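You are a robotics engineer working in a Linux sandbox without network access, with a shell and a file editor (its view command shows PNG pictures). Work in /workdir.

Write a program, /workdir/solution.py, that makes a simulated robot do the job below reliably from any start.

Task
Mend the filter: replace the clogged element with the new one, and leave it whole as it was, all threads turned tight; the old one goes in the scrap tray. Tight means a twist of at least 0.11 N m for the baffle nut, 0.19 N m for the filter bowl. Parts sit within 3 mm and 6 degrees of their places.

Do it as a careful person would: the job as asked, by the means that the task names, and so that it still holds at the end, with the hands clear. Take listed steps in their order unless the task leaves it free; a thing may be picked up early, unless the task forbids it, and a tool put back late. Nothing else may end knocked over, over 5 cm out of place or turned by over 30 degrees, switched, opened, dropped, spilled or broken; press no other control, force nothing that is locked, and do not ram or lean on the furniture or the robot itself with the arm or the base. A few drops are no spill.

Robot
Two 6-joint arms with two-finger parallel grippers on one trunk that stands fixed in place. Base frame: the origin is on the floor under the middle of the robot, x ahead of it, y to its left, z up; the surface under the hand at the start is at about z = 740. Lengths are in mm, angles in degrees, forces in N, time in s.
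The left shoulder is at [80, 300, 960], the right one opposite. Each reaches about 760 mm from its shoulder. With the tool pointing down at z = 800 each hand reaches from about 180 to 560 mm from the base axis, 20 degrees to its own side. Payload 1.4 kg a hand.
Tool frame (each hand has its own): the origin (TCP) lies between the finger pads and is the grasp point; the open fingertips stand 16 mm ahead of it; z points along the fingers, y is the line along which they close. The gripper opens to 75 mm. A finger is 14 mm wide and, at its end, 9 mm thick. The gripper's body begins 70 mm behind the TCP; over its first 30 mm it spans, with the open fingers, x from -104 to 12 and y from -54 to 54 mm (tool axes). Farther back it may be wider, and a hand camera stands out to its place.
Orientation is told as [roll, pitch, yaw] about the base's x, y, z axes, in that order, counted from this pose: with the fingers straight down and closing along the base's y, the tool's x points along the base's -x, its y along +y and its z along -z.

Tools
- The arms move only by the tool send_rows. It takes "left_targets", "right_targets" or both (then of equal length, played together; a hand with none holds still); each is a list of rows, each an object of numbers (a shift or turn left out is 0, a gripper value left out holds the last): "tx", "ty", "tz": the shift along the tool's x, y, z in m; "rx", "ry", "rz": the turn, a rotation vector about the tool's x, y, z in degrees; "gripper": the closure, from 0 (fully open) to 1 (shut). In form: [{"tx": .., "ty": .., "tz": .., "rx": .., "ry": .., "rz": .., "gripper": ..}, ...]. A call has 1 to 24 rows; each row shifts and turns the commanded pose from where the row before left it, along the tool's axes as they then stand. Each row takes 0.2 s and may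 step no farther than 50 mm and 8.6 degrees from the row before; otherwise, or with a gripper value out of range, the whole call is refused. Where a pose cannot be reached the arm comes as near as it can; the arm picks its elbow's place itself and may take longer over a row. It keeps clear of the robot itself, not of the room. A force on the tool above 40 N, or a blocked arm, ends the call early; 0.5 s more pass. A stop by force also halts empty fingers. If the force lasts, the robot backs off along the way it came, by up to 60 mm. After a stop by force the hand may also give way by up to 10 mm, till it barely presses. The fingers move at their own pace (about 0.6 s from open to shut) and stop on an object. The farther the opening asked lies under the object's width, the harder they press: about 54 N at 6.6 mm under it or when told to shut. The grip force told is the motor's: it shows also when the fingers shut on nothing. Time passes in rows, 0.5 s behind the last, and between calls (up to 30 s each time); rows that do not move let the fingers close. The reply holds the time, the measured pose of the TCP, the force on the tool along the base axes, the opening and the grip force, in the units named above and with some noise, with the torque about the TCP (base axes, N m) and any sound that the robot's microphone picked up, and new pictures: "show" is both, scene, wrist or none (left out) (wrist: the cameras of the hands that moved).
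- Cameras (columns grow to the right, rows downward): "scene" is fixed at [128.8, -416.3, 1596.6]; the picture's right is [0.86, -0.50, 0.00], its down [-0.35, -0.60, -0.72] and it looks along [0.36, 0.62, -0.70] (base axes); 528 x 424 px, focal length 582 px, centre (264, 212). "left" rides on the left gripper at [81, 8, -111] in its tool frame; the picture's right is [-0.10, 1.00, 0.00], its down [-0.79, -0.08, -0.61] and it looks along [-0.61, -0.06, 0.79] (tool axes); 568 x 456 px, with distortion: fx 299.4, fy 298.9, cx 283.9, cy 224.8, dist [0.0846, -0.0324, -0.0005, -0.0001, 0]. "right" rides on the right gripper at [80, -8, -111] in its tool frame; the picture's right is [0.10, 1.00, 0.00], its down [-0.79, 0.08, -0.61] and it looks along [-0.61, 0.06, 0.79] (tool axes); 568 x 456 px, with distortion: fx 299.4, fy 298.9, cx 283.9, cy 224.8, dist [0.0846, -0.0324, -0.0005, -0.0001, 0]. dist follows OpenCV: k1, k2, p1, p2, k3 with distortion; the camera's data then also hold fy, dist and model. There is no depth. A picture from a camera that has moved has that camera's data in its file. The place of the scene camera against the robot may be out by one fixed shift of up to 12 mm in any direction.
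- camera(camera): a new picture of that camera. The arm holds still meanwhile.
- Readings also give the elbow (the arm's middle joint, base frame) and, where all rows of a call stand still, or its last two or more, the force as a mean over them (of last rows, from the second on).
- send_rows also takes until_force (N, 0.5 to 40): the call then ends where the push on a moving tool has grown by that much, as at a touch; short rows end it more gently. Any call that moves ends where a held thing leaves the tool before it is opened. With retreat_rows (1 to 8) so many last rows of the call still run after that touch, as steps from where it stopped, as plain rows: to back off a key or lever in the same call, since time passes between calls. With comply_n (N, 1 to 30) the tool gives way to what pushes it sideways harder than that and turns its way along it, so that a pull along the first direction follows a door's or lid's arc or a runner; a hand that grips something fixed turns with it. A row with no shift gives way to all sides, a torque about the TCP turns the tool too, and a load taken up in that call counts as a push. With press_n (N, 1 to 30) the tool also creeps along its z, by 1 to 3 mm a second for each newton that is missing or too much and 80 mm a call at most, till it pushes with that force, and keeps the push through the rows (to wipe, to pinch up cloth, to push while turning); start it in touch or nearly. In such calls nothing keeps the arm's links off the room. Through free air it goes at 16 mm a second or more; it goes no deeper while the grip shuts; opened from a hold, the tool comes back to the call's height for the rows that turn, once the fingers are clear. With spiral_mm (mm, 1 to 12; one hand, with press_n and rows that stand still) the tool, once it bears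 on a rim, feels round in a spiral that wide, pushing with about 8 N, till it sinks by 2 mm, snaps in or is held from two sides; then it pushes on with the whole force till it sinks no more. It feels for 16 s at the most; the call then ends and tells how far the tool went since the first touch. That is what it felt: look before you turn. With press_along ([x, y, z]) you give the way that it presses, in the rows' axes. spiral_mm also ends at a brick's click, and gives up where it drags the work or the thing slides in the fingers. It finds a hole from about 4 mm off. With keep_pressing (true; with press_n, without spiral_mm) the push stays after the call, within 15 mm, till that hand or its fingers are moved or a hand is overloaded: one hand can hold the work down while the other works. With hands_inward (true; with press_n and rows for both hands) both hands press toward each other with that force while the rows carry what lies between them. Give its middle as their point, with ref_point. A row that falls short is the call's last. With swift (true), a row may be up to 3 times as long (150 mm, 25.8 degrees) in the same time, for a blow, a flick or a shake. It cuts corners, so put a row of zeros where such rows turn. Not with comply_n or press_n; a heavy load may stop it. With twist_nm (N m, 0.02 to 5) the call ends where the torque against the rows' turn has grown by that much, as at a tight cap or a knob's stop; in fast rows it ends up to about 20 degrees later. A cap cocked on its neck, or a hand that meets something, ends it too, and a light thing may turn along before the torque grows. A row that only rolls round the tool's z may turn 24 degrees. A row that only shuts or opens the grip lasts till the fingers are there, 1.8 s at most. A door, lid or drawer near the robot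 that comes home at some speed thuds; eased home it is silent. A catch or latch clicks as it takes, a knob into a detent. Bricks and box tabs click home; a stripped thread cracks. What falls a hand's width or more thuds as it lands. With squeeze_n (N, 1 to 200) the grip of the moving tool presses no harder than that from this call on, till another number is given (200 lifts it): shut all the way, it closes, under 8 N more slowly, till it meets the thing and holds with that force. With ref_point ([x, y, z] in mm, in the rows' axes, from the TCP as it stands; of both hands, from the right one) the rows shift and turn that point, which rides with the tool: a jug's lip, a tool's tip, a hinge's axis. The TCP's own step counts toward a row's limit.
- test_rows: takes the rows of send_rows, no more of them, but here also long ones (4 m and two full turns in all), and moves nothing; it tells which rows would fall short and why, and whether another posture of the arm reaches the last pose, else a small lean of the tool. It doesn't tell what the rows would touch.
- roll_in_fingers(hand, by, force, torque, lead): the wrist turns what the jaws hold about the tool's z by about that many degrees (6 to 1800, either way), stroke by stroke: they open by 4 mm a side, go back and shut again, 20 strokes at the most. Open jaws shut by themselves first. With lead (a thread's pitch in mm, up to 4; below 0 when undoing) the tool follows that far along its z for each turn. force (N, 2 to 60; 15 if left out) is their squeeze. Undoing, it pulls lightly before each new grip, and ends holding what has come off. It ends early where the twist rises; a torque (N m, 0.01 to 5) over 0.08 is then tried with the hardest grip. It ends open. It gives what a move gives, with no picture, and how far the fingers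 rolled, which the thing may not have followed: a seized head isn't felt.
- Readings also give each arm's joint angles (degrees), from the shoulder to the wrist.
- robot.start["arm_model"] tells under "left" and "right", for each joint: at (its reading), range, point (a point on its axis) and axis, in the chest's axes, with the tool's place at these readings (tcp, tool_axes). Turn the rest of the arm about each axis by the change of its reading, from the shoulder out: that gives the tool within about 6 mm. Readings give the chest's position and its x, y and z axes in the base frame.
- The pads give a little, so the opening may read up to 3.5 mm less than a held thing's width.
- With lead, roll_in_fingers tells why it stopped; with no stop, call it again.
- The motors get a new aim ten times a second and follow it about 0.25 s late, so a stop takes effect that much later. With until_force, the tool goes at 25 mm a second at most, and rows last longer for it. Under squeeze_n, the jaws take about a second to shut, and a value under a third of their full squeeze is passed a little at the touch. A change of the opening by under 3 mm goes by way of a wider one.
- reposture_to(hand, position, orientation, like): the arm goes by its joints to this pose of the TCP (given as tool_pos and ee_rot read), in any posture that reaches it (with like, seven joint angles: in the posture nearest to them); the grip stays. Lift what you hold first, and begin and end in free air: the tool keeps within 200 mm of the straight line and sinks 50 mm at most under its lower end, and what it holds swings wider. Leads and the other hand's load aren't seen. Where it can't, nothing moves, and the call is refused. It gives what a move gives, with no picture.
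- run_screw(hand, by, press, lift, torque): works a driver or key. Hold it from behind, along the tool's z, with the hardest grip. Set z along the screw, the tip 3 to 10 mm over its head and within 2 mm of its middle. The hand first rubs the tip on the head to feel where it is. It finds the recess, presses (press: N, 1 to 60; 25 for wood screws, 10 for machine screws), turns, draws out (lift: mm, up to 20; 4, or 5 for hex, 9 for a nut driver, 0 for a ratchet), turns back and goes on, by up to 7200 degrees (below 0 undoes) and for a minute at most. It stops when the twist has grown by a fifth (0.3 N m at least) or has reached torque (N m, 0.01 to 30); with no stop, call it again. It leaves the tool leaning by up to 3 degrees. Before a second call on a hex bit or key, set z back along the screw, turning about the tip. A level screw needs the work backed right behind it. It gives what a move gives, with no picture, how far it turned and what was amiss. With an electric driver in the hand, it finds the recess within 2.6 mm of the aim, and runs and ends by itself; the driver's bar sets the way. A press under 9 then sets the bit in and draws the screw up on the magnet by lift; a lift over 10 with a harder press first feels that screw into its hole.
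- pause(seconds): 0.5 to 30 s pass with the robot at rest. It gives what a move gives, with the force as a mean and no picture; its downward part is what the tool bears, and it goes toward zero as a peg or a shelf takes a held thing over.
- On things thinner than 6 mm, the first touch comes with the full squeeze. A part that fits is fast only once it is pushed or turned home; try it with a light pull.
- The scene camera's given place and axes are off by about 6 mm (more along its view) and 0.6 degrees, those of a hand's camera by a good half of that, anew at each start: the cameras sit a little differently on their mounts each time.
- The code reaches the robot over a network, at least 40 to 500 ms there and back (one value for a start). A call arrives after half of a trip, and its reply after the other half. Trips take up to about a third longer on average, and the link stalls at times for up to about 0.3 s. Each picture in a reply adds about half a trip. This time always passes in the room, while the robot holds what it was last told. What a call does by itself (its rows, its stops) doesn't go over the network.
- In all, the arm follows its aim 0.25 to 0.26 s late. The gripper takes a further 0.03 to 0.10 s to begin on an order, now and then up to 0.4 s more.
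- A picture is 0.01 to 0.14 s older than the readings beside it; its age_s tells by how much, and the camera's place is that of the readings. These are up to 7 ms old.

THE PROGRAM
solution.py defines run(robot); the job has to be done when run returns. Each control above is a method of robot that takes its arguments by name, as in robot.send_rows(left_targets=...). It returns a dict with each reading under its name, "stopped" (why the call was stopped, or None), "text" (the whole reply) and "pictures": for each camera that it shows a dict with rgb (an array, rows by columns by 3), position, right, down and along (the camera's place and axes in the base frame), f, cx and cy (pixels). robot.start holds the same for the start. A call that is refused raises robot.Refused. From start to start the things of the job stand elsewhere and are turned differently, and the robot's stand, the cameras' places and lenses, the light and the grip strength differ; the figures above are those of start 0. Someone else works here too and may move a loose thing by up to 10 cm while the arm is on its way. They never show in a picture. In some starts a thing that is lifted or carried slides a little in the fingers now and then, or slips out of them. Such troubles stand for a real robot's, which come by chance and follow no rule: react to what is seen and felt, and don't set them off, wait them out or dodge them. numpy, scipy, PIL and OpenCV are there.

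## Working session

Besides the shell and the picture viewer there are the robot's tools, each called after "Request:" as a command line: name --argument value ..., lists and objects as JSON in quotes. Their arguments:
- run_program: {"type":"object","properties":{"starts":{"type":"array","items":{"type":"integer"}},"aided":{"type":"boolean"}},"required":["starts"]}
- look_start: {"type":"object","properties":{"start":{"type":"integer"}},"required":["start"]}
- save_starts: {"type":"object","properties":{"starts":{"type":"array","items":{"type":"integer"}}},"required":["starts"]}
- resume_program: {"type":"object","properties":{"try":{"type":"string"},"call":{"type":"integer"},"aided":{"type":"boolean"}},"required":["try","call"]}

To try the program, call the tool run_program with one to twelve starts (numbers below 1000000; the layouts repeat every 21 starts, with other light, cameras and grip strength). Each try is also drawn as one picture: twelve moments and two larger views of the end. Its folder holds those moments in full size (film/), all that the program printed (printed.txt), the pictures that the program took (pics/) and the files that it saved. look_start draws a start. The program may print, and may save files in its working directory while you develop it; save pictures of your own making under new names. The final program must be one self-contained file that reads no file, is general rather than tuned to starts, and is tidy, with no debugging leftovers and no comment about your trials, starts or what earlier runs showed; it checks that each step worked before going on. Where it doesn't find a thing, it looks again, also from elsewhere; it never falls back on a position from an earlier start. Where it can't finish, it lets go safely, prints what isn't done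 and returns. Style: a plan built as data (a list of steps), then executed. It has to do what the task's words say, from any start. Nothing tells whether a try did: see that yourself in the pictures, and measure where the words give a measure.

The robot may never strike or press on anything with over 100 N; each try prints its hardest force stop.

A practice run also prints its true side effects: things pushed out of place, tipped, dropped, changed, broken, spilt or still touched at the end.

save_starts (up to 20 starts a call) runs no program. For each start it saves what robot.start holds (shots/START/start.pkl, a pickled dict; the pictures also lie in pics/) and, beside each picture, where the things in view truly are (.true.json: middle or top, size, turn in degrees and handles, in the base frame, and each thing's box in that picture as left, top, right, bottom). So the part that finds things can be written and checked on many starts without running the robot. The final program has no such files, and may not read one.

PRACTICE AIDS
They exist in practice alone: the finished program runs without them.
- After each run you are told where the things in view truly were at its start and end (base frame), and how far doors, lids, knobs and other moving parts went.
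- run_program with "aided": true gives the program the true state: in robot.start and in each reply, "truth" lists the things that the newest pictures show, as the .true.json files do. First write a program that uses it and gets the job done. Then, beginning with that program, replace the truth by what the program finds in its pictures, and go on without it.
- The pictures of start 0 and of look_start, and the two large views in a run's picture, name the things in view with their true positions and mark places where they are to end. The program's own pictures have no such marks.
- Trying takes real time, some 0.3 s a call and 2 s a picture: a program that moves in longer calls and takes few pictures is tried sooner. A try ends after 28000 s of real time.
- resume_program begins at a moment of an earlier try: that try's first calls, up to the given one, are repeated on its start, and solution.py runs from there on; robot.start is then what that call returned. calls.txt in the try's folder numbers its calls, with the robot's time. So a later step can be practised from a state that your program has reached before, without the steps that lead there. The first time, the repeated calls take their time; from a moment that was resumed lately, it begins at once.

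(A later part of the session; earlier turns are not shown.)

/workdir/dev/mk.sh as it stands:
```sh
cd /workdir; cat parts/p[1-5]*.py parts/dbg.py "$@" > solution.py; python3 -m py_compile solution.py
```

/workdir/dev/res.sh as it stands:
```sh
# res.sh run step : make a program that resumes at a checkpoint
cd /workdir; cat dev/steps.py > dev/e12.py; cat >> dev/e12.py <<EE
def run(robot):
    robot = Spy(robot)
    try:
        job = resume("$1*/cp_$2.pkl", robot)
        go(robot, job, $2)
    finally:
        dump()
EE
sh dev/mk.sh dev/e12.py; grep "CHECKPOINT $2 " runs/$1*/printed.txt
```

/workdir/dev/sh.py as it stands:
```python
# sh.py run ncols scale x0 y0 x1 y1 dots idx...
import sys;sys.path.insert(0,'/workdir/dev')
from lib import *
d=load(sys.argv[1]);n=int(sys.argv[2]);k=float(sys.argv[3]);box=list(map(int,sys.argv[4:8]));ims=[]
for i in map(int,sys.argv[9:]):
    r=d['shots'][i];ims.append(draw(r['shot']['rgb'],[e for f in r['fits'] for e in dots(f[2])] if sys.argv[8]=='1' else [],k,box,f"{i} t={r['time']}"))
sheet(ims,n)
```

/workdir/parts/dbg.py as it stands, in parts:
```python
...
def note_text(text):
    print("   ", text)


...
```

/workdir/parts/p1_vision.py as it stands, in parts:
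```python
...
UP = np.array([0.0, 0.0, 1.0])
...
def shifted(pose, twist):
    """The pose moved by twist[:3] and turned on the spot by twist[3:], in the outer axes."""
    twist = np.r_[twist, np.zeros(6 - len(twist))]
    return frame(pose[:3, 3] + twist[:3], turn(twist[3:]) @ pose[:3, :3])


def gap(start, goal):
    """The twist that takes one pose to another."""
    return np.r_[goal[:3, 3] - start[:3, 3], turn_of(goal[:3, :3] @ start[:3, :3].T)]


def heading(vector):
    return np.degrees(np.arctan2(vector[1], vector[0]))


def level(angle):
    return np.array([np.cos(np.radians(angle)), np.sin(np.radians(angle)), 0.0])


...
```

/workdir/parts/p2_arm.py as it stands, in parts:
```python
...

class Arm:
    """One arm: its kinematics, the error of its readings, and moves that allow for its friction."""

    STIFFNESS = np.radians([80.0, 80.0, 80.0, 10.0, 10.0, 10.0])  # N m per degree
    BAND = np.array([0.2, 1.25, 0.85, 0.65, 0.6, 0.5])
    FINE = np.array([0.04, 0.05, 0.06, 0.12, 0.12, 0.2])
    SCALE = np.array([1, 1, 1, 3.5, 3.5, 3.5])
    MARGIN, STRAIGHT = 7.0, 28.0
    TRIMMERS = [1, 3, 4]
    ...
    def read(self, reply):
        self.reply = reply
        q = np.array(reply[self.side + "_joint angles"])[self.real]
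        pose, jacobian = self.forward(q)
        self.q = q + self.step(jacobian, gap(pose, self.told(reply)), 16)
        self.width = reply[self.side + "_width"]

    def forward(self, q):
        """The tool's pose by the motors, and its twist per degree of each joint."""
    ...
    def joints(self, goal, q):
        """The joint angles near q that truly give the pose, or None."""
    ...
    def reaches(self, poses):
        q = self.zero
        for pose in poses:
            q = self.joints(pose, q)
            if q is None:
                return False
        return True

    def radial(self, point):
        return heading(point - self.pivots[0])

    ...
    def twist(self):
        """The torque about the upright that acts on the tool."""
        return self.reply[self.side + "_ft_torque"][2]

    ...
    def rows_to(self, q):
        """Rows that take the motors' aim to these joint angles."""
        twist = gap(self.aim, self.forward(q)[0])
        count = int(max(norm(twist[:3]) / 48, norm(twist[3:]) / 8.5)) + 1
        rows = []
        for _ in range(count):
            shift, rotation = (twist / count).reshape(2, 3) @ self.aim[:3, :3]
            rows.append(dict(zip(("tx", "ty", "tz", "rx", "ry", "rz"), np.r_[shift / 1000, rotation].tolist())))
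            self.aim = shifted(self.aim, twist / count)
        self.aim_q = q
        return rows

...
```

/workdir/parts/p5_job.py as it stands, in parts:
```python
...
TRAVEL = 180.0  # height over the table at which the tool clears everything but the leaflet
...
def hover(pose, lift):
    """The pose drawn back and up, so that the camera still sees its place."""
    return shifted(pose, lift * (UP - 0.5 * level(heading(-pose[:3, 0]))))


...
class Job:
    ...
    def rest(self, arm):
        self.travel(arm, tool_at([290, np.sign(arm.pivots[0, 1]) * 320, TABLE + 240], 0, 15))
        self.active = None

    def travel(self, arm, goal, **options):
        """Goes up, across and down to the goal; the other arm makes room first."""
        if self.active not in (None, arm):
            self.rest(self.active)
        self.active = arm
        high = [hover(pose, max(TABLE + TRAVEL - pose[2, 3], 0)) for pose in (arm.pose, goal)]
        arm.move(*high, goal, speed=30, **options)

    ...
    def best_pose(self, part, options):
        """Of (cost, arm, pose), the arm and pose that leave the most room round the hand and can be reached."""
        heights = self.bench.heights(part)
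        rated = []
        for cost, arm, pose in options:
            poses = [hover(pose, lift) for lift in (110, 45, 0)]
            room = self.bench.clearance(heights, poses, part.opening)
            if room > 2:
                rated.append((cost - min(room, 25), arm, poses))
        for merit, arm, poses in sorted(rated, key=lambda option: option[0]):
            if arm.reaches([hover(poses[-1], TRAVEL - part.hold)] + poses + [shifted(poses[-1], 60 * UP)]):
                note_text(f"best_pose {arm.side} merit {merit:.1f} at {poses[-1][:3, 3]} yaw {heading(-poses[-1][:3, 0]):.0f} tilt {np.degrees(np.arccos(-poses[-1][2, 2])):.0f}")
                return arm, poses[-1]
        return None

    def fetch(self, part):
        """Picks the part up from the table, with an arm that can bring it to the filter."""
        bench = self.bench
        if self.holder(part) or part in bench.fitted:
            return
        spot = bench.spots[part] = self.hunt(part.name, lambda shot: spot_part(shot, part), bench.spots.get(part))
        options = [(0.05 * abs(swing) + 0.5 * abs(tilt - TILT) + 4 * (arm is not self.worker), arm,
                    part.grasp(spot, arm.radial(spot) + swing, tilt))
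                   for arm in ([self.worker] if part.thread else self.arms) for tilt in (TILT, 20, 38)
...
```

```bash
cd /workdir && python3 - <<'E'
s=open('parts/p2_arm.py').read()
s=s.replace('''    def radial(self, point):''','''    def keeps_clear(self, poses):
        """Asks the robot whether the arm gets through the poses without meeting the robot itself."""
        aim, q, rows = self.aim, self.zero, []
        for pose in poses:
            q = self.joints(pose, q)
            if q is None:
                return False
            rows.append(row(aim, gap(aim, self.forward(q)[0])))
            aim = self.forward(q)[0]
        text = self.robot.test_rows(**{self.side + "_targets": rows})["text"]
        note_text(text)
        return "would meet" not in text

    def radial(self, point):''')
s=s.replace('''            shift, rotation = (twist / count).reshape(2, 3) @ self.aim[:3, :3]
            rows.append(dict(zip(("tx", "ty", "tz", "rx", "ry", "rz"), np.r_[shift / 1000, rotation].tolist())))
''','''            rows.append(row(self.aim, twist / count))
''')
s=s.replace('''class Arm:''','''def row(pose, twist):
    shift, rotation = twist.reshape(2, 3) @ pose[:3, :3]
    return dict(zip(("tx", "ty", "tz", "rx", "ry", "rz"), np.r_[shift / 1000, rotation].tolist()))


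class Arm:''')
open('parts/p2_arm.py','w').write(s)
s=open('parts/p5_job.py').read()
s=s.replace('''    def travel(self, arm, goal, **options):
        """Goes up, across and down to the goal; the other arm makes room first."""
        if self.active not in (None, arm):
            self.rest(self.active)
        self.active = arm
''','''    def make_room(self, arm):
        """Gives the bench to one arm at a time."""
        if self.active not in (None, arm):
            self.rest(self.active)
        self.active = arm

    def travel(self, arm, goal, **options):
        """Goes up, across and down to the goal."""
        self.make_room(arm)
''')
a=s.index("        for merit, arm, poses in sorted(rated"); b=s.index("    def fetch(")
s=s[:a]+'''        for merit, arm, poses in sorted(rated, key=lambda option: option[0]):
            path = [hover(poses[-1], TRAVEL - part.hold)] + poses + [shifted(poses[-1], 60 * UP)]
            if arm.reaches(path):
                self.make_room(arm)
                if arm.keeps_clear(path + [shifted(pose, -12 * level(heading(pose[:3, 3]))) for pose in path]):
                    note_text(f"best_pose {arm.side} merit {merit:.1f} at {poses[-1][:3, 3]} yaw {heading(-poses[-1][:3, 0]):.0f} tilt {np.degrees(np.arccos(-poses[-1][2, 2])):.0f}")
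                    return arm, poses[-1]
        return None

'''+s[b:]
open('parts/p5_job.py','w').write(s)
E
sh dev/res.sh 022 12
```

```text
CHECKPOINT 12 call 358
```

Request:
resume_program --try "runs/022_start3" --call 358 --aided true

```text
start 3: the program crashed; ended at 851 s after 36 calls; force stops 0; side effects: none; picture: runs/023_start3/film.png
truly, at the start (base frame, mm): element middle [283.0, -1.0, 756.0], turned -79.0 degrees; baffle nut middle [437.0, -55.0, 842.0], turned -135.0 degrees; filter bowl middle [437.0, -55.0, 844.0], turned -135.0 degrees; scrap tray top [600.0, 65.0, 744.0], turned -135.0 degrees; leaflet middle [600.0, -344.0, 873.0], turned -143.0 degrees; scrap tray middle [600.0, 65.0, 757.0], turned -135.0 degrees
truly, at the end (base frame, mm): element middle [436.0, -55.0, 820.0], turned -39.0 degrees; baffle nut middle [437.0, -55.0, 842.0], turned -162.0 degrees; filter bowl middle [226.0, -67.0, 786.0], turned -131.0 degrees; clogged element middle [606.0, 64.0, 760.0], turned -115.0 degrees; scrap tray top [600.0, 65.0, 744.0], turned -135.0 degrees; leaflet middle [600.0, -344.0, 873.0], turned -143.0 degrees
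ort: row 9, 10 (row 9: the arm would meet the robot's body; short by 40.0 mm and 0.0 degrees; another posture of the arm reaches the last pose)
    left hand would fall short: row 4, 8, 9, 10 (row 4: the arm would meet the robot's body; short by 38.0 mm and 0.0 degrees; another posture of the arm reaches the last pose)
    left hand would fall short: row 9 (row 9: the arm would meet the robot's body; short by 22.0 mm and 0.0 degrees; another posture of the arm reaches the last pose)
    left hand would fall short: row 4, 5, 8, 9, 10 (row 4: the arm would meet the robot's body; short by 42.0 mm and 0.0 degrees; another posture of the arm reaches the last pose)
    left hand would fall short: row 4, 9, 10 (row 4: the arm would meet the robot's body; short by 15.0 mm and 0.0 degrees; another posture of the arm reaches the last pose)
    left hand would fall short: row 8, 9, 10 (row 8: the arm would meet the robot's body; short by 40.0 mm and 0.0 degrees; another posture of the arm reaches the last pose)
    left hand would fall short: row 9, 10 (row 9: the arm would meet the robot's body; short by 12.0 mm and 0.0 degrees; another posture of the arm reaches the last pose)
    left hand would fall short: row 3, 4, 5, 8, 9, 10 (row 3: the arm would meet the robot's body; short by 3.0 mm and 0.0 degrees; another posture of the arm reaches the last pose)
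    left hand would fall short: row 4, 5, 9, 10 (row 4: the arm would meet the robot's body; short by 16.0 mm and 0.0 degrees; another posture of the arm reaches the last pose)
    every row is in reach
    best_pose left merit -17.0 at [222.92 -67.22 790.92] yaw -6 tilt 20
  392 t=850.3 l p=[162.94 -60.16 910.07] lead=[-0.1   0.89  1.19 -1.1   0.61  0.37] F=[-0.7, 0.2, 0.2] T=[0.02, 0.01, -0.03] w=74.9 g=0.0  
  393 t=851.1 l p=[162.61 -60.68 909.93] lead=[-0.04  0.04 -0.09  0.21  0.07  0.07] F=[0.4, 0.2, 0.2] T=[0.01, -0.01, -0.03] w=74.9 g=0.1  
Traceback (most recent call last):
  File "solution.py", line 1423, in run
    go(robot, job, 12)
    ~~^^^^^^^^^^^^^^^^
  File "solution.py", line 1415, in go
    getattr(job, name)(*args)
    ~~~~~~~~~~~~~~~~~~^^^^^^^
  File "solution.py", line 1045, in fetch
    raise Trouble(f"the {part.name} has been moved")
<run_path>.Trouble: the bowl has been moved
```

```bash
cd /workdir; cat runs/023*/printed.txt | cut -c1-240 | grep -v "fit#.*share=\(0.[89]\|1.0\)" | head -n 150
```

```text
CHECKPOINT 12 call 358
===== 12 fetch ['bowl']
  359 t=839.3 l p=[187.06  19.93 991.28] lead=[ 0.29 -0.83  0.88  0.61  0.52  0.59] F=[-0.1, -1.8, -0.4] T=[-0.02, 0.0, -0.02] w=60.3 g=0.0  
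    left hand would fall short: row 3, 4, 5, 8, 9, 10 (row 3: the arm would meet the robot's body; short by 14.0 mm and 0.0 degrees; another posture of the arm reaches the last pose)
    left hand would fall short: row 4, 5, 8, 9, 10 (row 4: the arm would meet the robot's body; short by 43.0 mm and 0.0 degrees; another posture of the arm reaches the last pose)
    left hand would fall short: row 3, 4, 5, 8, 9, 10 (row 3: the arm would meet the robot's body; short by 15.0 mm and 0.0 degrees; another posture of the arm reaches the last pose)
    left hand would fall short: row 9, 10 (row 9: the arm would meet the robot's body; short by 42.0 mm and 0.0 degrees; another posture of the arm reaches the last pose)
    left hand would fall short: row 3, 4, 8, 9, 10 (row 3: the arm would meet the robot's body; short by 14.0 mm and 0.0 degrees; another posture of the arm reaches the last pose)
    left hand would fall short: row 4, 9, 10 (row 4: the arm would meet the robot's body; short by 3.0 mm and 0.0 degrees; another posture of the arm reaches the last pose)
    left hand would fall short: row 4, 8, 9, 10 (row 4: the arm would meet the robot's body; short by 26.0 mm and 0.0 degrees; another posture of the arm reaches the last pose)
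    left hand would fall short: row 4, 9, 10 (row 4: the arm would meet the robot's body; short by 4.0 mm and 0.0 degrees; another posture of the arm reaches the last pose)
    left hand would fall short: row 4, 9 (row 4: the arm would meet the robot's body; short by 21.0 mm and 0.0 degrees; another posture of the arm reaches the last pose)
    left hand would fall short: row 9, 10 (row 9: the arm would meet the robot's body; short by 24.0 mm and 0.0 degrees; another posture of the arm reaches the last pose)
    left hand would fall short: row 4, 8, 9, 10 (row 4: the arm would meet the robot's body; short by 20.0 mm and 0.0 degrees; another posture of the arm reaches the last pose)
    left hand would fall short: row 3, 4, 5, 8, 9, 10 (row 3: the arm would meet the robot's body; short by 17.0 mm and 0.0 degrees; another posture of the arm reaches the last pose)
    left hand would fall short: row 4, 5, 8, 9, 10 (row 4: the arm would meet the robot's body; short by 46.0 mm and 0.0 degrees; another posture of the arm reaches the last pose)
    left hand would fall short: row 3, 4, 5, 8, 9, 10 (row 3: the arm would meet the robot's body; short by 17.0 mm and 0.0 degrees; another posture of the arm reaches the last pose)
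    left hand would fall short: row 3, 4, 8, 9, 10 (row 3: the arm would meet the robot's body; short by 9.0 mm and 0.0 degrees; another posture of the arm reaches the last pose)
    left hand would fall short: row 9, 10 (row 9: the arm would meet the robot's body; short by 45.0 mm and 0.0 degrees; another posture of the arm reaches the last pose)
    left hand would fall short: row 3, 4, 5, 8, 9, 10 (row 3: the arm would meet the robot's body; short by 15.0 mm and 0.0 degrees; another posture of the arm reaches the last pose)
    left hand would fall short: row 4, 8, 9, 10 (row 4: the arm would meet the robot's body; short by 39.0 mm and 0.0 degrees; another posture of the arm reaches the last pose)
    left hand would fall short: row 3, 4, 5, 8, 9, 10 (row 3: the arm would meet the robot's body; short by 14.0 mm and 0.0 degrees; another posture of the arm reaches the last pose)
    left hand would fall short: row 9, 10 (row 9: the arm would meet the robot's body; short by 27.0 mm and 0.0 degrees; another posture of the arm reaches the last pose)
    left hand would fall short: row 4, 5, 8, 9, 10 (row 4: the arm would meet the robot's body; short by 52.0 mm and 0.0 degrees; another posture of the arm reaches the last pose)
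    left hand would fall short: row 9, 10 (row 9: the arm would meet the robot's body; short by 40.0 mm and 0.0 degrees; another posture of the arm reaches the last pose)
    left hand would fall short: row 4, 8, 9, 10 (row 4: the arm would meet the robot's body; short by 38.0 mm and 0.0 degrees; another posture of the arm reaches the last pose)
    left hand would fall short: row 9 (row 9: the arm would meet the robot's body; short by 22.0 mm and 0.0 degrees; another posture of the arm reaches the last pose)
    left hand would fall short: row 4, 5, 8, 9, 10 (row 4: the arm would meet the robot's body; short by 42.0 mm and 0.0 degrees; another posture of the arm reaches the last pose)
    left hand would fall short: row 4, 9, 10 (row 4: the arm would meet the robot's body; short by 15.0 mm and 0.0 degrees; another posture of the arm reaches the last pose)
    left hand would fall short: row 8, 9, 10 (row 8: the arm would meet the robot's body; short by 40.0 mm and 0.0 degrees; another posture of the arm reaches the last pose)
    left hand would fall short: row 9, 10 (row 9: the arm would meet the robot's body; short by 12.0 mm and 0.0 degrees; another posture of the arm reaches the last pose)
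    left hand would fall short: row 3, 4, 5, 8, 9, 10 (row 3: the arm would meet the robot's body; short by 3.0 mm and 0.0 degrees; another posture of the arm reaches the last pose)
    left hand would fall short: row 4, 5, 9, 10 (row 4: the arm would meet the robot's body; short by 16.0 mm and 0.0 degrees; another posture of the arm reaches the last pose)
    every row is in reach
    best_pose left merit -17.0 at [222.92 -67.22 790.92] yaw -6 tilt 20
  392 t=850.3 l p=[162.94 -60.16 910.07] lead=[-0.1   0.89  1.19 -1.1   0.61  0.37] F=[-0.7, 0.2, 0.2] T=[0.02, 0.01, -0.03] w=74.9 g=0.0  
  393 t=851.1 l p=[162.61 -60.68 909.93] lead=[-0.04  0.04 -0.09  0.21  0.07  0.07] F=[0.4, 0.2, 0.2] T=[0.01, -0.01, -0.03] w=74.9 g=0.1  
Traceback (most recent call last):
  File "solution.py", line 1423, in run
    go(robot, job, 12)
    ~~^^^^^^^^^^^^^^^^
  File "solution.py", line 1415, in go
    getattr(job, name)(*args)
    ~~~~~~~~~~~~~~~~~~^^^^^^^
  File "solution.py", line 1045, in fetch
    raise Trouble(f"the {part.name} has been moved")
<run_path>.Trouble: the bowl has been moved
```

```bash
cd /workdir && python3 dev/sh.py 023 2 1.2 0 0 568 456 1 0 1; ls runs/023*/ runs/023*/film
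```

```text
runs/023_start3/:
calls.txt
cp_12.pkl
film
film.png
log.pkl
pics
printed.txt
solution.py

runs/023_start3/film:
00_553s.png
01_583s.png
02_583s.png
03_614s.png
04_650s.png
05_690s.png
06_690s.png
07_729s.png
08_772s.png
09_814s.png
10_814s.png
11_851s.png
```

View /workdir/dev/z.png

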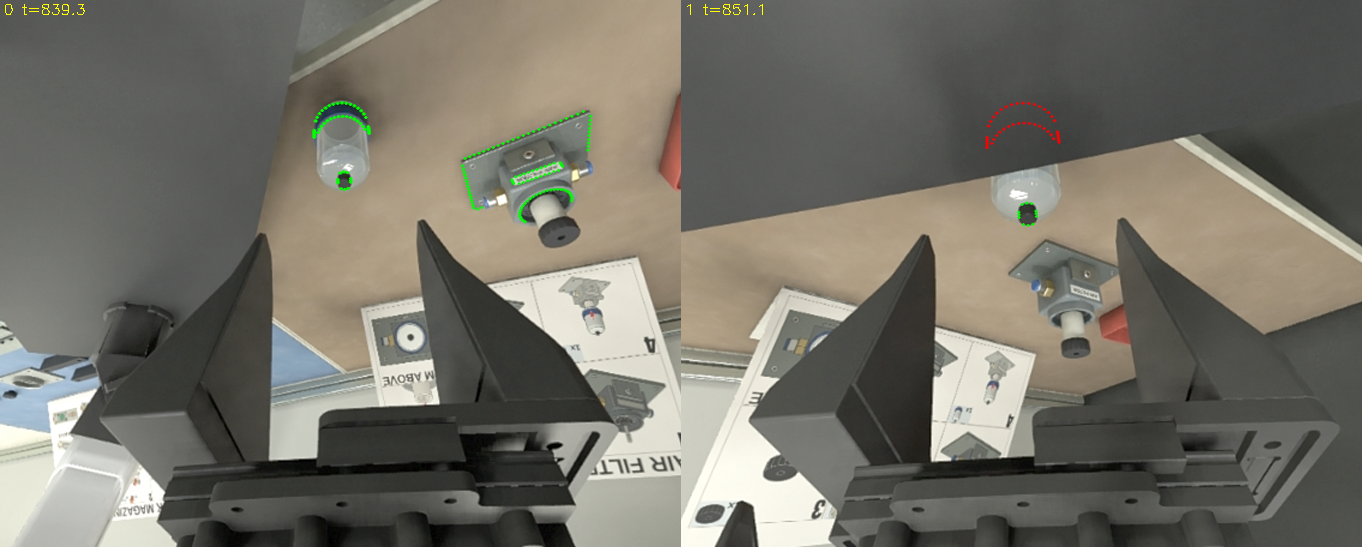

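View /workdir/runs/023_start3/film.png

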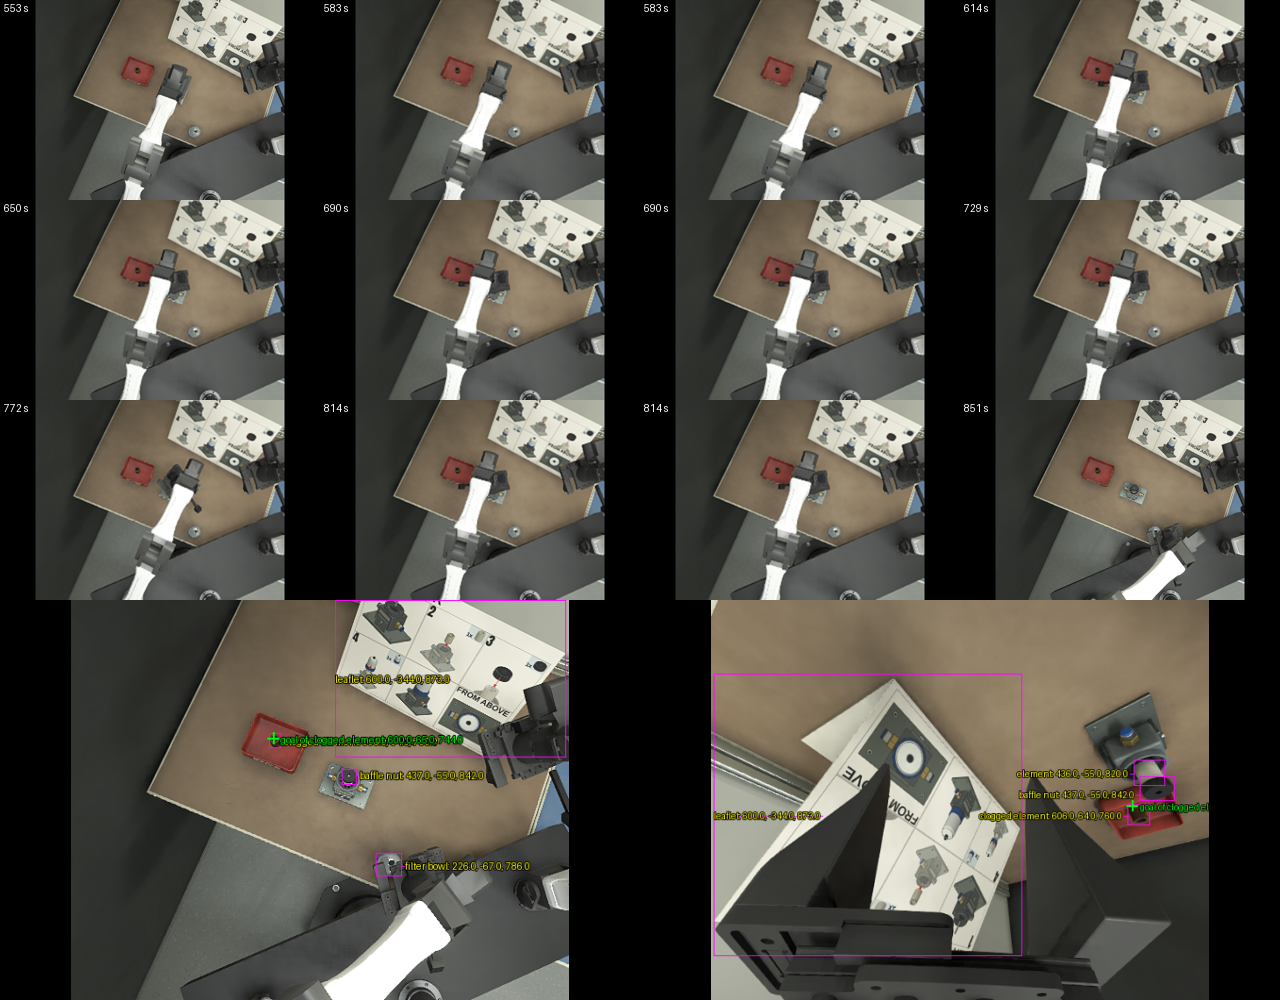

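```bash
cd /workdir && wc -l parts/*.py dev/*.py dev/*.sh && cat parts/p1_vision.py
```

```text
   105 parts/dbg.py
   301 parts/p1_vision.py
   287 parts/p2_arm.py
   108 parts/p3_models.py
   135 parts/p4_bench.py
   451 parts/p5_job.py
    38 dev/ba.py
    34 dev/bundle.py
    72 dev/common.py
    14 dev/crop.py
    32 dev/e1.py
    69 dev/e10.py
    41 dev/e11.py
    38 dev/e12.py
    46 dev/e2.py
    57 dev/e3.py
    36 dev/e4.py
    60 dev/e5.py
    34 dev/e6.py
    35 dev/e7.py
    58 dev/e8.py
    64 dev/e9.py
    90 dev/eng.py
    52 dev/fil.py
    46 dev/fing.py
    10 dev/fr.py
    14 dev/fr2.py
    46 dev/kin.py
    22 dev/lay.py
    23 dev/lib.py
    14 dev/m.py
     7 dev/mont.py
    17 dev/setup.py
     7 dev/sh.py
    31 dev/steps.py
    17 dev/summ.py
    26 dev/t.py
    19 dev/t2.py
    20 dev/tri.py
    41 dev/xlib.py
     1 dev/mk.sh
    11 dev/res.sh
  2629 total
from dataclasses import dataclass
from typing import Callable

import cv2
import numpy as np
from numpy.linalg import inv, norm
from scipy.spatial.transform import Rotation

TABLE = 740.0
UP = np.array([0.0, 0.0, 1.0])
DOWN_TOOL = np.diag([-1.0, 1.0, -1.0])
LIGHT, RED, BLUE = np.eye(3)
WARM = RED - 0.5 * BLUE
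ANY = np.zeros(3)


# ------------------------------------------------------------------ poses

def turn(vector):
    """Rotation matrix of a rotation vector in degrees."""
    return cv2.Rodrigues(np.radians(np.asarray(vector, float)))[0]


def turn_of(rotation):
    return np.degrees(Rotation.from_matrix(rotation).as_rotvec())


def frame(position=(0, 0, 0), rotation=np.eye(3)):
    pose = np.eye(4)
    pose[:3, :3], pose[:3, 3] = rotation, position
    return pose


def apply(pose, points):
    return np.asarray(points, float) @ pose[:3, :3].T + pose[:3, 3]


def shifted(pose, twist):
    """The pose moved by twist[:3] and turned on the spot by twist[3:], in the outer axes."""
    twist = np.r_[twist, np.zeros(6 - len(twist))]
    return frame(pose[:3, 3] + twist[:3], turn(twist[3:]) @ pose[:3, :3])


def gap(start, goal):
    """The twist that takes one pose to another."""
    return np.r_[goal[:3, 3] - start[:3, 3], turn_of(goal[:3, :3] @ start[:3, :3].T)]


def heading(vector):
    return np.degrees(np.arctan2(vector[1], vector[0]))


def level(angle):
    return np.array([np.cos(np.radians(angle)), np.sin(np.radians(angle)), 0.0])


def wrapped(angle):
    return (angle + 180) % 360 - 180


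def apart(one, other):
    """Level distance between points."""
    return norm((one - other)[..., :2], axis=-1)


def tool_at(point, yaw, tilt):
    """Tool pose whose fingers lean from straight down by tilt toward the heading yaw."""
    return frame(point, turn([0, 0, yaw]) @ turn([0, -tilt, 0]) @ DOWN_TOOL)


# ------------------------------------------------------------------ edges and pictures
# An edge sample has four rows: point, tangent, outward direction, and the mix of the
# channels LIGHT, RED and BLUE that rises outward (ANY: a change of any kind will do).

def rise(change, mix):
    """How much a change of the channels looks like the edge that the mix describes."""
    return np.where(mix.any(-1), (change * mix).sum(-1), norm(change * [1, 2, 1.5], axis=-1) - 1.5)


def line(start, end, outward, mix, count):
    start, end = np.array(start, float), np.array(end, float)
    edges = np.zeros((count, 4, 3))
    edges[:, 0] = start + np.outer((np.arange(count) + 0.5) / count, end - start)
    edges[:, 1], edges[:, 2], edges[:, 3] = (end - start) / norm(end - start), outward, mix
    return edges


def arc(radius, z, middle, half, outward, mix, count):
    """Part of a circle round the z axis; outward is given as (radial, axial)."""
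    radial = np.array([level(middle + half * (2 * (i + 0.5) / count - 1)) for i in range(count)])
    edges = np.zeros((count, 4, 3))
    edges[:, 0], edges[:, 1] = radius * radial + z * UP, np.cross(UP, radial)
    edges[:, 2], edges[:, 3] = outward[0] * radial + outward[1] * UP, mix
    return edges


def flanks(eye, radius, low, high, mix, count):
    """The two straight outlines of a cylinder round the z axis."""
    half = np.degrees(np.arccos(min(radius / max(norm(eye[:2]), 1e-6), 0.99)))
    sides = [level(heading(eye) + sign * half) for sign in (-1, 1)]
    return np.concatenate([line(radius * u + low * UP, radius * u + high * UP, u, mix, count) for u in sides])


def drum(radius, low, high):
    return np.array([radius * level(a) + z * UP for a in range(0, 360, 20) for z in (low, high)])


def block(half_x, half_y, low, high):
    return np.array([(i * half_x, j * half_y, z) for i in (-1, 1) for j in (-1, 1) for z in (low, high)], float)


def carried(pose, edges):
    edges = edges.copy()
    edges[:, :3] = edges[:, :3] @ pose[:3, :3].T
    edges[:, 0] += pose[:3, 3]
    return edges


class Shot:
    """One picture: its lens, its pose, and the part of it that the hand hides."""

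    def __init__(self, picture):
        self.rgb = np.asarray(picture["rgb"])
        r, g, b = np.moveaxis(self.rgb.astype(np.float32), 2, 0)
        self.channels = cv2.GaussianBlur(np.dstack([(r + g + b) / 3, r - g, b - (r + g) / 2]), (0, 0), 0.6)
        self.focal = np.array([picture["f"], picture.get("fy", picture["f"])])
        self.centre = np.array([picture["cx"], picture["cy"]])
        self.dist = np.array(picture.get("dist", np.zeros(5)), float)
        self.size = np.array(self.rgb.shape[1::-1])
        u, _, vt = np.linalg.svd(np.array([picture["right"], picture["down"], picture["along"]]).T)
        self.pose = frame(picture["position"], u @ vt)
        self.hidden = np.zeros(self.rgb.shape[:2], np.uint8)

    def project(self, points):
        """Pixels of points given in the camera's frame."""
        xy = points[..., :2] / np.maximum(points[..., 2:], 1)
        r2 = np.minimum((xy ** 2).sum(-1, keepdims=True), 2.5)
        k1, k2, skew = self.dist[0], self.dist[1], self.dist[[3, 2]]
        xy = xy * (1 + k1 * r2 + k2 * r2 ** 2 + 2 * (xy @ skew)[..., None]) + r2 * skew
        return xy * self.focal + self.centre

    def sample(self, pixels):
        pixels = pixels.astype(np.float32)
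        return cv2.remap(self.channels, pixels[..., 0], pixels[..., 1], cv2.INTER_LINEAR,
                         borderMode=cv2.BORDER_REPLICATE)

    def cover(self, solids, grow=2):
        """Mask of convex solids given in the camera's frame."""
        mask = np.zeros(self.rgb.shape[:2], np.uint8)
        for solid in solids:
            hull = cv2.convexHull(np.round(self.project(solid)).clip(-3000, 3000).astype(np.int32))
            cv2.fillConvexPoly(mask, hull, 1)
            if grow:
                cv2.polylines(mask, [hull], True, 1, 2 * grow)
        return mask

    def shows(self, points, mask):
        pixels = np.round(self.project(points)).astype(int)
        inside = ((pixels >= 3) & (pixels < self.size - 3)).all(-1) & (points[..., 2] > 20)
        pixels = pixels.clip(0, self.size - 1)
        return inside & (mask[pixels[..., 1], pixels[..., 0]] == 0)

    def visible(self, view, layers):
        """Of layers [(edges, solids in front of them)], the samples that can be seen."""
        return np.concatenate([
            edges[self.shows(apply(view, edges[:, 0]), self.hidden | self.cover([apply(view, s) for s in solids]))]
            for edges, solids in layers])

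    def surfaces(self):
        """Masks of the brown table, of white paper and of the red tray."""
        light, red, blue = np.moveaxis(cv2.GaussianBlur(self.channels, (0, 0), 1.2), 2, 0)
        red, blue = red / (light + 1), blue / (light + 1)
        brownish = (red > 0.03) & (red < 0.4) & (blue < -0.17) & (blue > -0.55) & (light > 40) & (self.hidden == 0)
        if brownish.sum() < 1000:
            return dict(table=brownish, paper=brownish & False, tray=red > 0.55)
        bright, warm = np.median(light[brownish]), red - np.median(red[brownish])
        cool = blue - np.median(blue[brownish])
        return dict(table=(np.hypot(warm, cool) < 0.075) & (light > 0.3 * bright),
                    paper=(np.hypot(warm + 0.15, cool - 0.2) < 0.1) & (light > bright), tray=red > 0.55)

    def marks(self, points, mask):
        """Which points of the room lie in the mask, and which can be seen at all."""
        points = apply(inv(self.pose), points)
        return self.shows(points, self.hidden | ~mask), self.shows(points, self.hidden)

    def normals(self, edges):
        pixels = self.project(edges[:, 0])
        tangent = self.project(edges[:, 0] + 0.2 * edges[:, 1]) - pixels
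        outward = self.project(edges[:, 0] + 0.2 * edges[:, 2]) - pixels
        normal = tangent[:, ::-1] * [1, -1] / (norm(tangent, axis=1, keepdims=True) + 1e-9)
        return pixels, normal * np.where((normal * outward).sum(1) < 0, -1, 1)[:, None]

    def steps(self, pixels, normal, mix, span):
        """Offset and height of the best step in the picture along each normal."""
        offsets = np.arange(-span - 1, span + 1.01, 0.5)
        ray = pixels[:, None] + normal[:, None] * offsets[:, None]
        along = (normal[:, ::-1] * [1, -1])[:, None]
        colours = sum(self.sample(ray + k * along) for k in (-1, 0, 1)) / 3
        shade = np.clip(colours[..., 0].mean(1, keepdims=True) / 120, 0.5, 1)
        slope = rise(colours[:, 2:] - colours[:, :-2], mix[:, None]) / shade
        before, here, after = slope[:, :-2], slope[:, 1:-1], slope[:, 2:]
        offsets = offsets[2:-2]
        merit = np.where((here >= before) & (here > after), here, 0) * np.exp(-0.5 * (offsets / span) ** 2)
        best = np.arange(len(merit)), merit.argmax(1)
        a, b, c = before[best], here[best], after[best]
        found = merit.max(1) > 0
        fine = np.where(found, 0.25 * (a - c) / np.minimum(a - 2 * b + c, -1e-6), 0)
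        return offsets[best[1]] + fine, np.where(found, b, 0)


class Fit:
    """The pose of an edge model in a picture.

    outline(eye) gives the model's layers as seen from eye; view(x) gives its pose in the
    camera for the unknowns x, which are expected at zero with the given covariance.
    """

    def __init__(self, shot, outline, view, covariance, reach=0, tries=3):
        self.shot, self.outline, self.view = shot, outline, view
        self.prior = inv(covariance)
        self.x, self.information = np.zeros(len(covariance)), np.zeros_like(covariance)
        self.share, self.count, self.merit = 0.0, 0, -np.inf
        for x in self.guesses(reach, tries):
            self.refine(x)

    def linearise(self, x):
        view = self.view(x)
        edges = self.shot.visible(view, self.outline(inv(view)[:3, 3]))
        pixels, normal = self.shot.normals(carried(view, edges))
        moved = [self.shot.project(apply(self.view(x + 0.01 * step), edges[:, 0])) for step in np.eye(len(x))]
        return edges, pixels, normal, (np.stack(moved, -1) - pixels[..., None]) / 0.01

    def guesses(self, reach, tries):
        """Starting values: zero, and the best shifts of the whole outline within reach pixels."""
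        zero = np.zeros(len(self.x))
        edges, pixels, normal, motion = self.linearise(zero)
        if not reach or len(edges) < 8:
            return [zero]
        ticks = np.arange(-reach, reach + 0.1, 2.0)
        shifts = np.stack(np.meshgrid(ticks, ticks), -1).reshape(-1, 1, 2)
        contrast = self.shot.sample(pixels + shifts + 2 * normal) - self.shot.sample(pixels + shifts - 2 * normal)
        merit = rise(contrast, edges[:, 3]).clip(-15, 15).mean(1)
        motion = motion.reshape(-1, len(zero))
        guesses = [zero]
        for _ in range(tries):
            shift = shifts[merit.argmax(), 0]
            merit[norm(shifts[:, 0] - shift, axis=1) < 7] = -np.inf
            guesses.append(np.linalg.solve(motion.T @ motion / len(edges) + self.prior,
                                           motion.T @ np.tile(shift, len(edges)) / len(edges)))
        return guesses

    def refine(self, x):
        for span in (7, 5, 3.5, 2.5, 2, 2):
            edges, pixels, normal, motion = self.linearise(x)
            if len(edges) < 8:
                return
            offset, height = self.shot.steps(pixels, normal, edges[:, 3], span)
            jacobian = np.einsum("ijk,ij->ik", motion, normal)
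            step = np.zeros(len(x))
            for _ in range(3):
                miss = offset - jacobian @ step
                weight = np.clip((height - 1) / 3, 0, 1) / (1 + (3 * miss / span) ** 2) / 0.8 ** 2
                information = jacobian.T @ (jacobian * weight[:, None])
                step = np.linalg.solve(information + self.prior, jacobian.T @ (weight * offset) - self.prior @ x)
            x = x + step
        good = (np.abs(miss) < 0.9) & (height > 1.5)
        merit = (np.clip(height / 5, 0, 1) * np.exp(-miss ** 2)).mean() - 0.004 * x @ self.prior @ x
        if merit > self.merit:
            self.x, self.information, self.merit = x, information, merit
            self.share, self.count = good.mean(), good.sum()
            self.debug = pixels, pixels + normal * offset[:, None], good


def fit_near(shot, outline, pose, spread, reach=14):
    """Fits an outline to a thing expected at pose; spread is the expected error in the thing's own axes."""
    fit = Fit(shot, outline, lambda x: inv(shot.pose) @ pose @ frame(x[:3], turn(x[3:])), np.diag(spread) ** 2, reach)
    fit.pose = shot.pose @ fit.view(fit.x)
    note_fit("near", fit)
    return fit


def likely_spots(shot, outline, count=4):
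    """The places on the table where a round, upright thing best matches the picture."""
    eye = shot.pose[:3, 3]
    pixels = np.stack(np.meshgrid(*[np.arange(0.0, size, 3) for size in shot.size]), -1).reshape(-1, 1, 2)
    flat = cv2.undistortPoints((pixels - shot.centre) / shot.focal, np.eye(3), shot.dist)[:, 0]
    rays = np.c_[flat, np.ones(len(flat))] @ shot.pose[:3, :3].T
    rays = rays[(rays[:, 2] < -0.3 * norm(rays, axis=1)) & (norm(rays[:, :2], axis=1) > 0.05)]
    spots = eye + rays * (TABLE - eye[2]) / rays[:, 2:]
    away = rays * [1, 1, 0] / norm(rays[:, :2], axis=1, keepdims=True)
    axes = np.stack([away, np.cross(UP, away), 0 * away + UP], 1) @ shot.pose[:3, :3]
    edges = np.concatenate([layer for layer, _ in outline(np.array([-200, 0, eye[2] - TABLE]))])[::2]
    points = apply(inv(shot.pose), spots)[:, None] + edges[:, 0] @ axes
    outward = edges[:, 2] @ axes * points[..., 2:] * 2 / shot.focal[0]
    contrast = shot.sample(shot.project(points + outward)) - shot.sample(shot.project(points - outward))
    merit = (rise(contrast, edges[:, 3]).clip(-10, 20) * shot.shows(points, shot.hidden)).mean(1)
    best = []
    while len(best) < count and merit.max() > 7:
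        best.append(spots[merit.argmax()])
        merit[apart(spots, best[-1]) < 30] = 0
    return best
```

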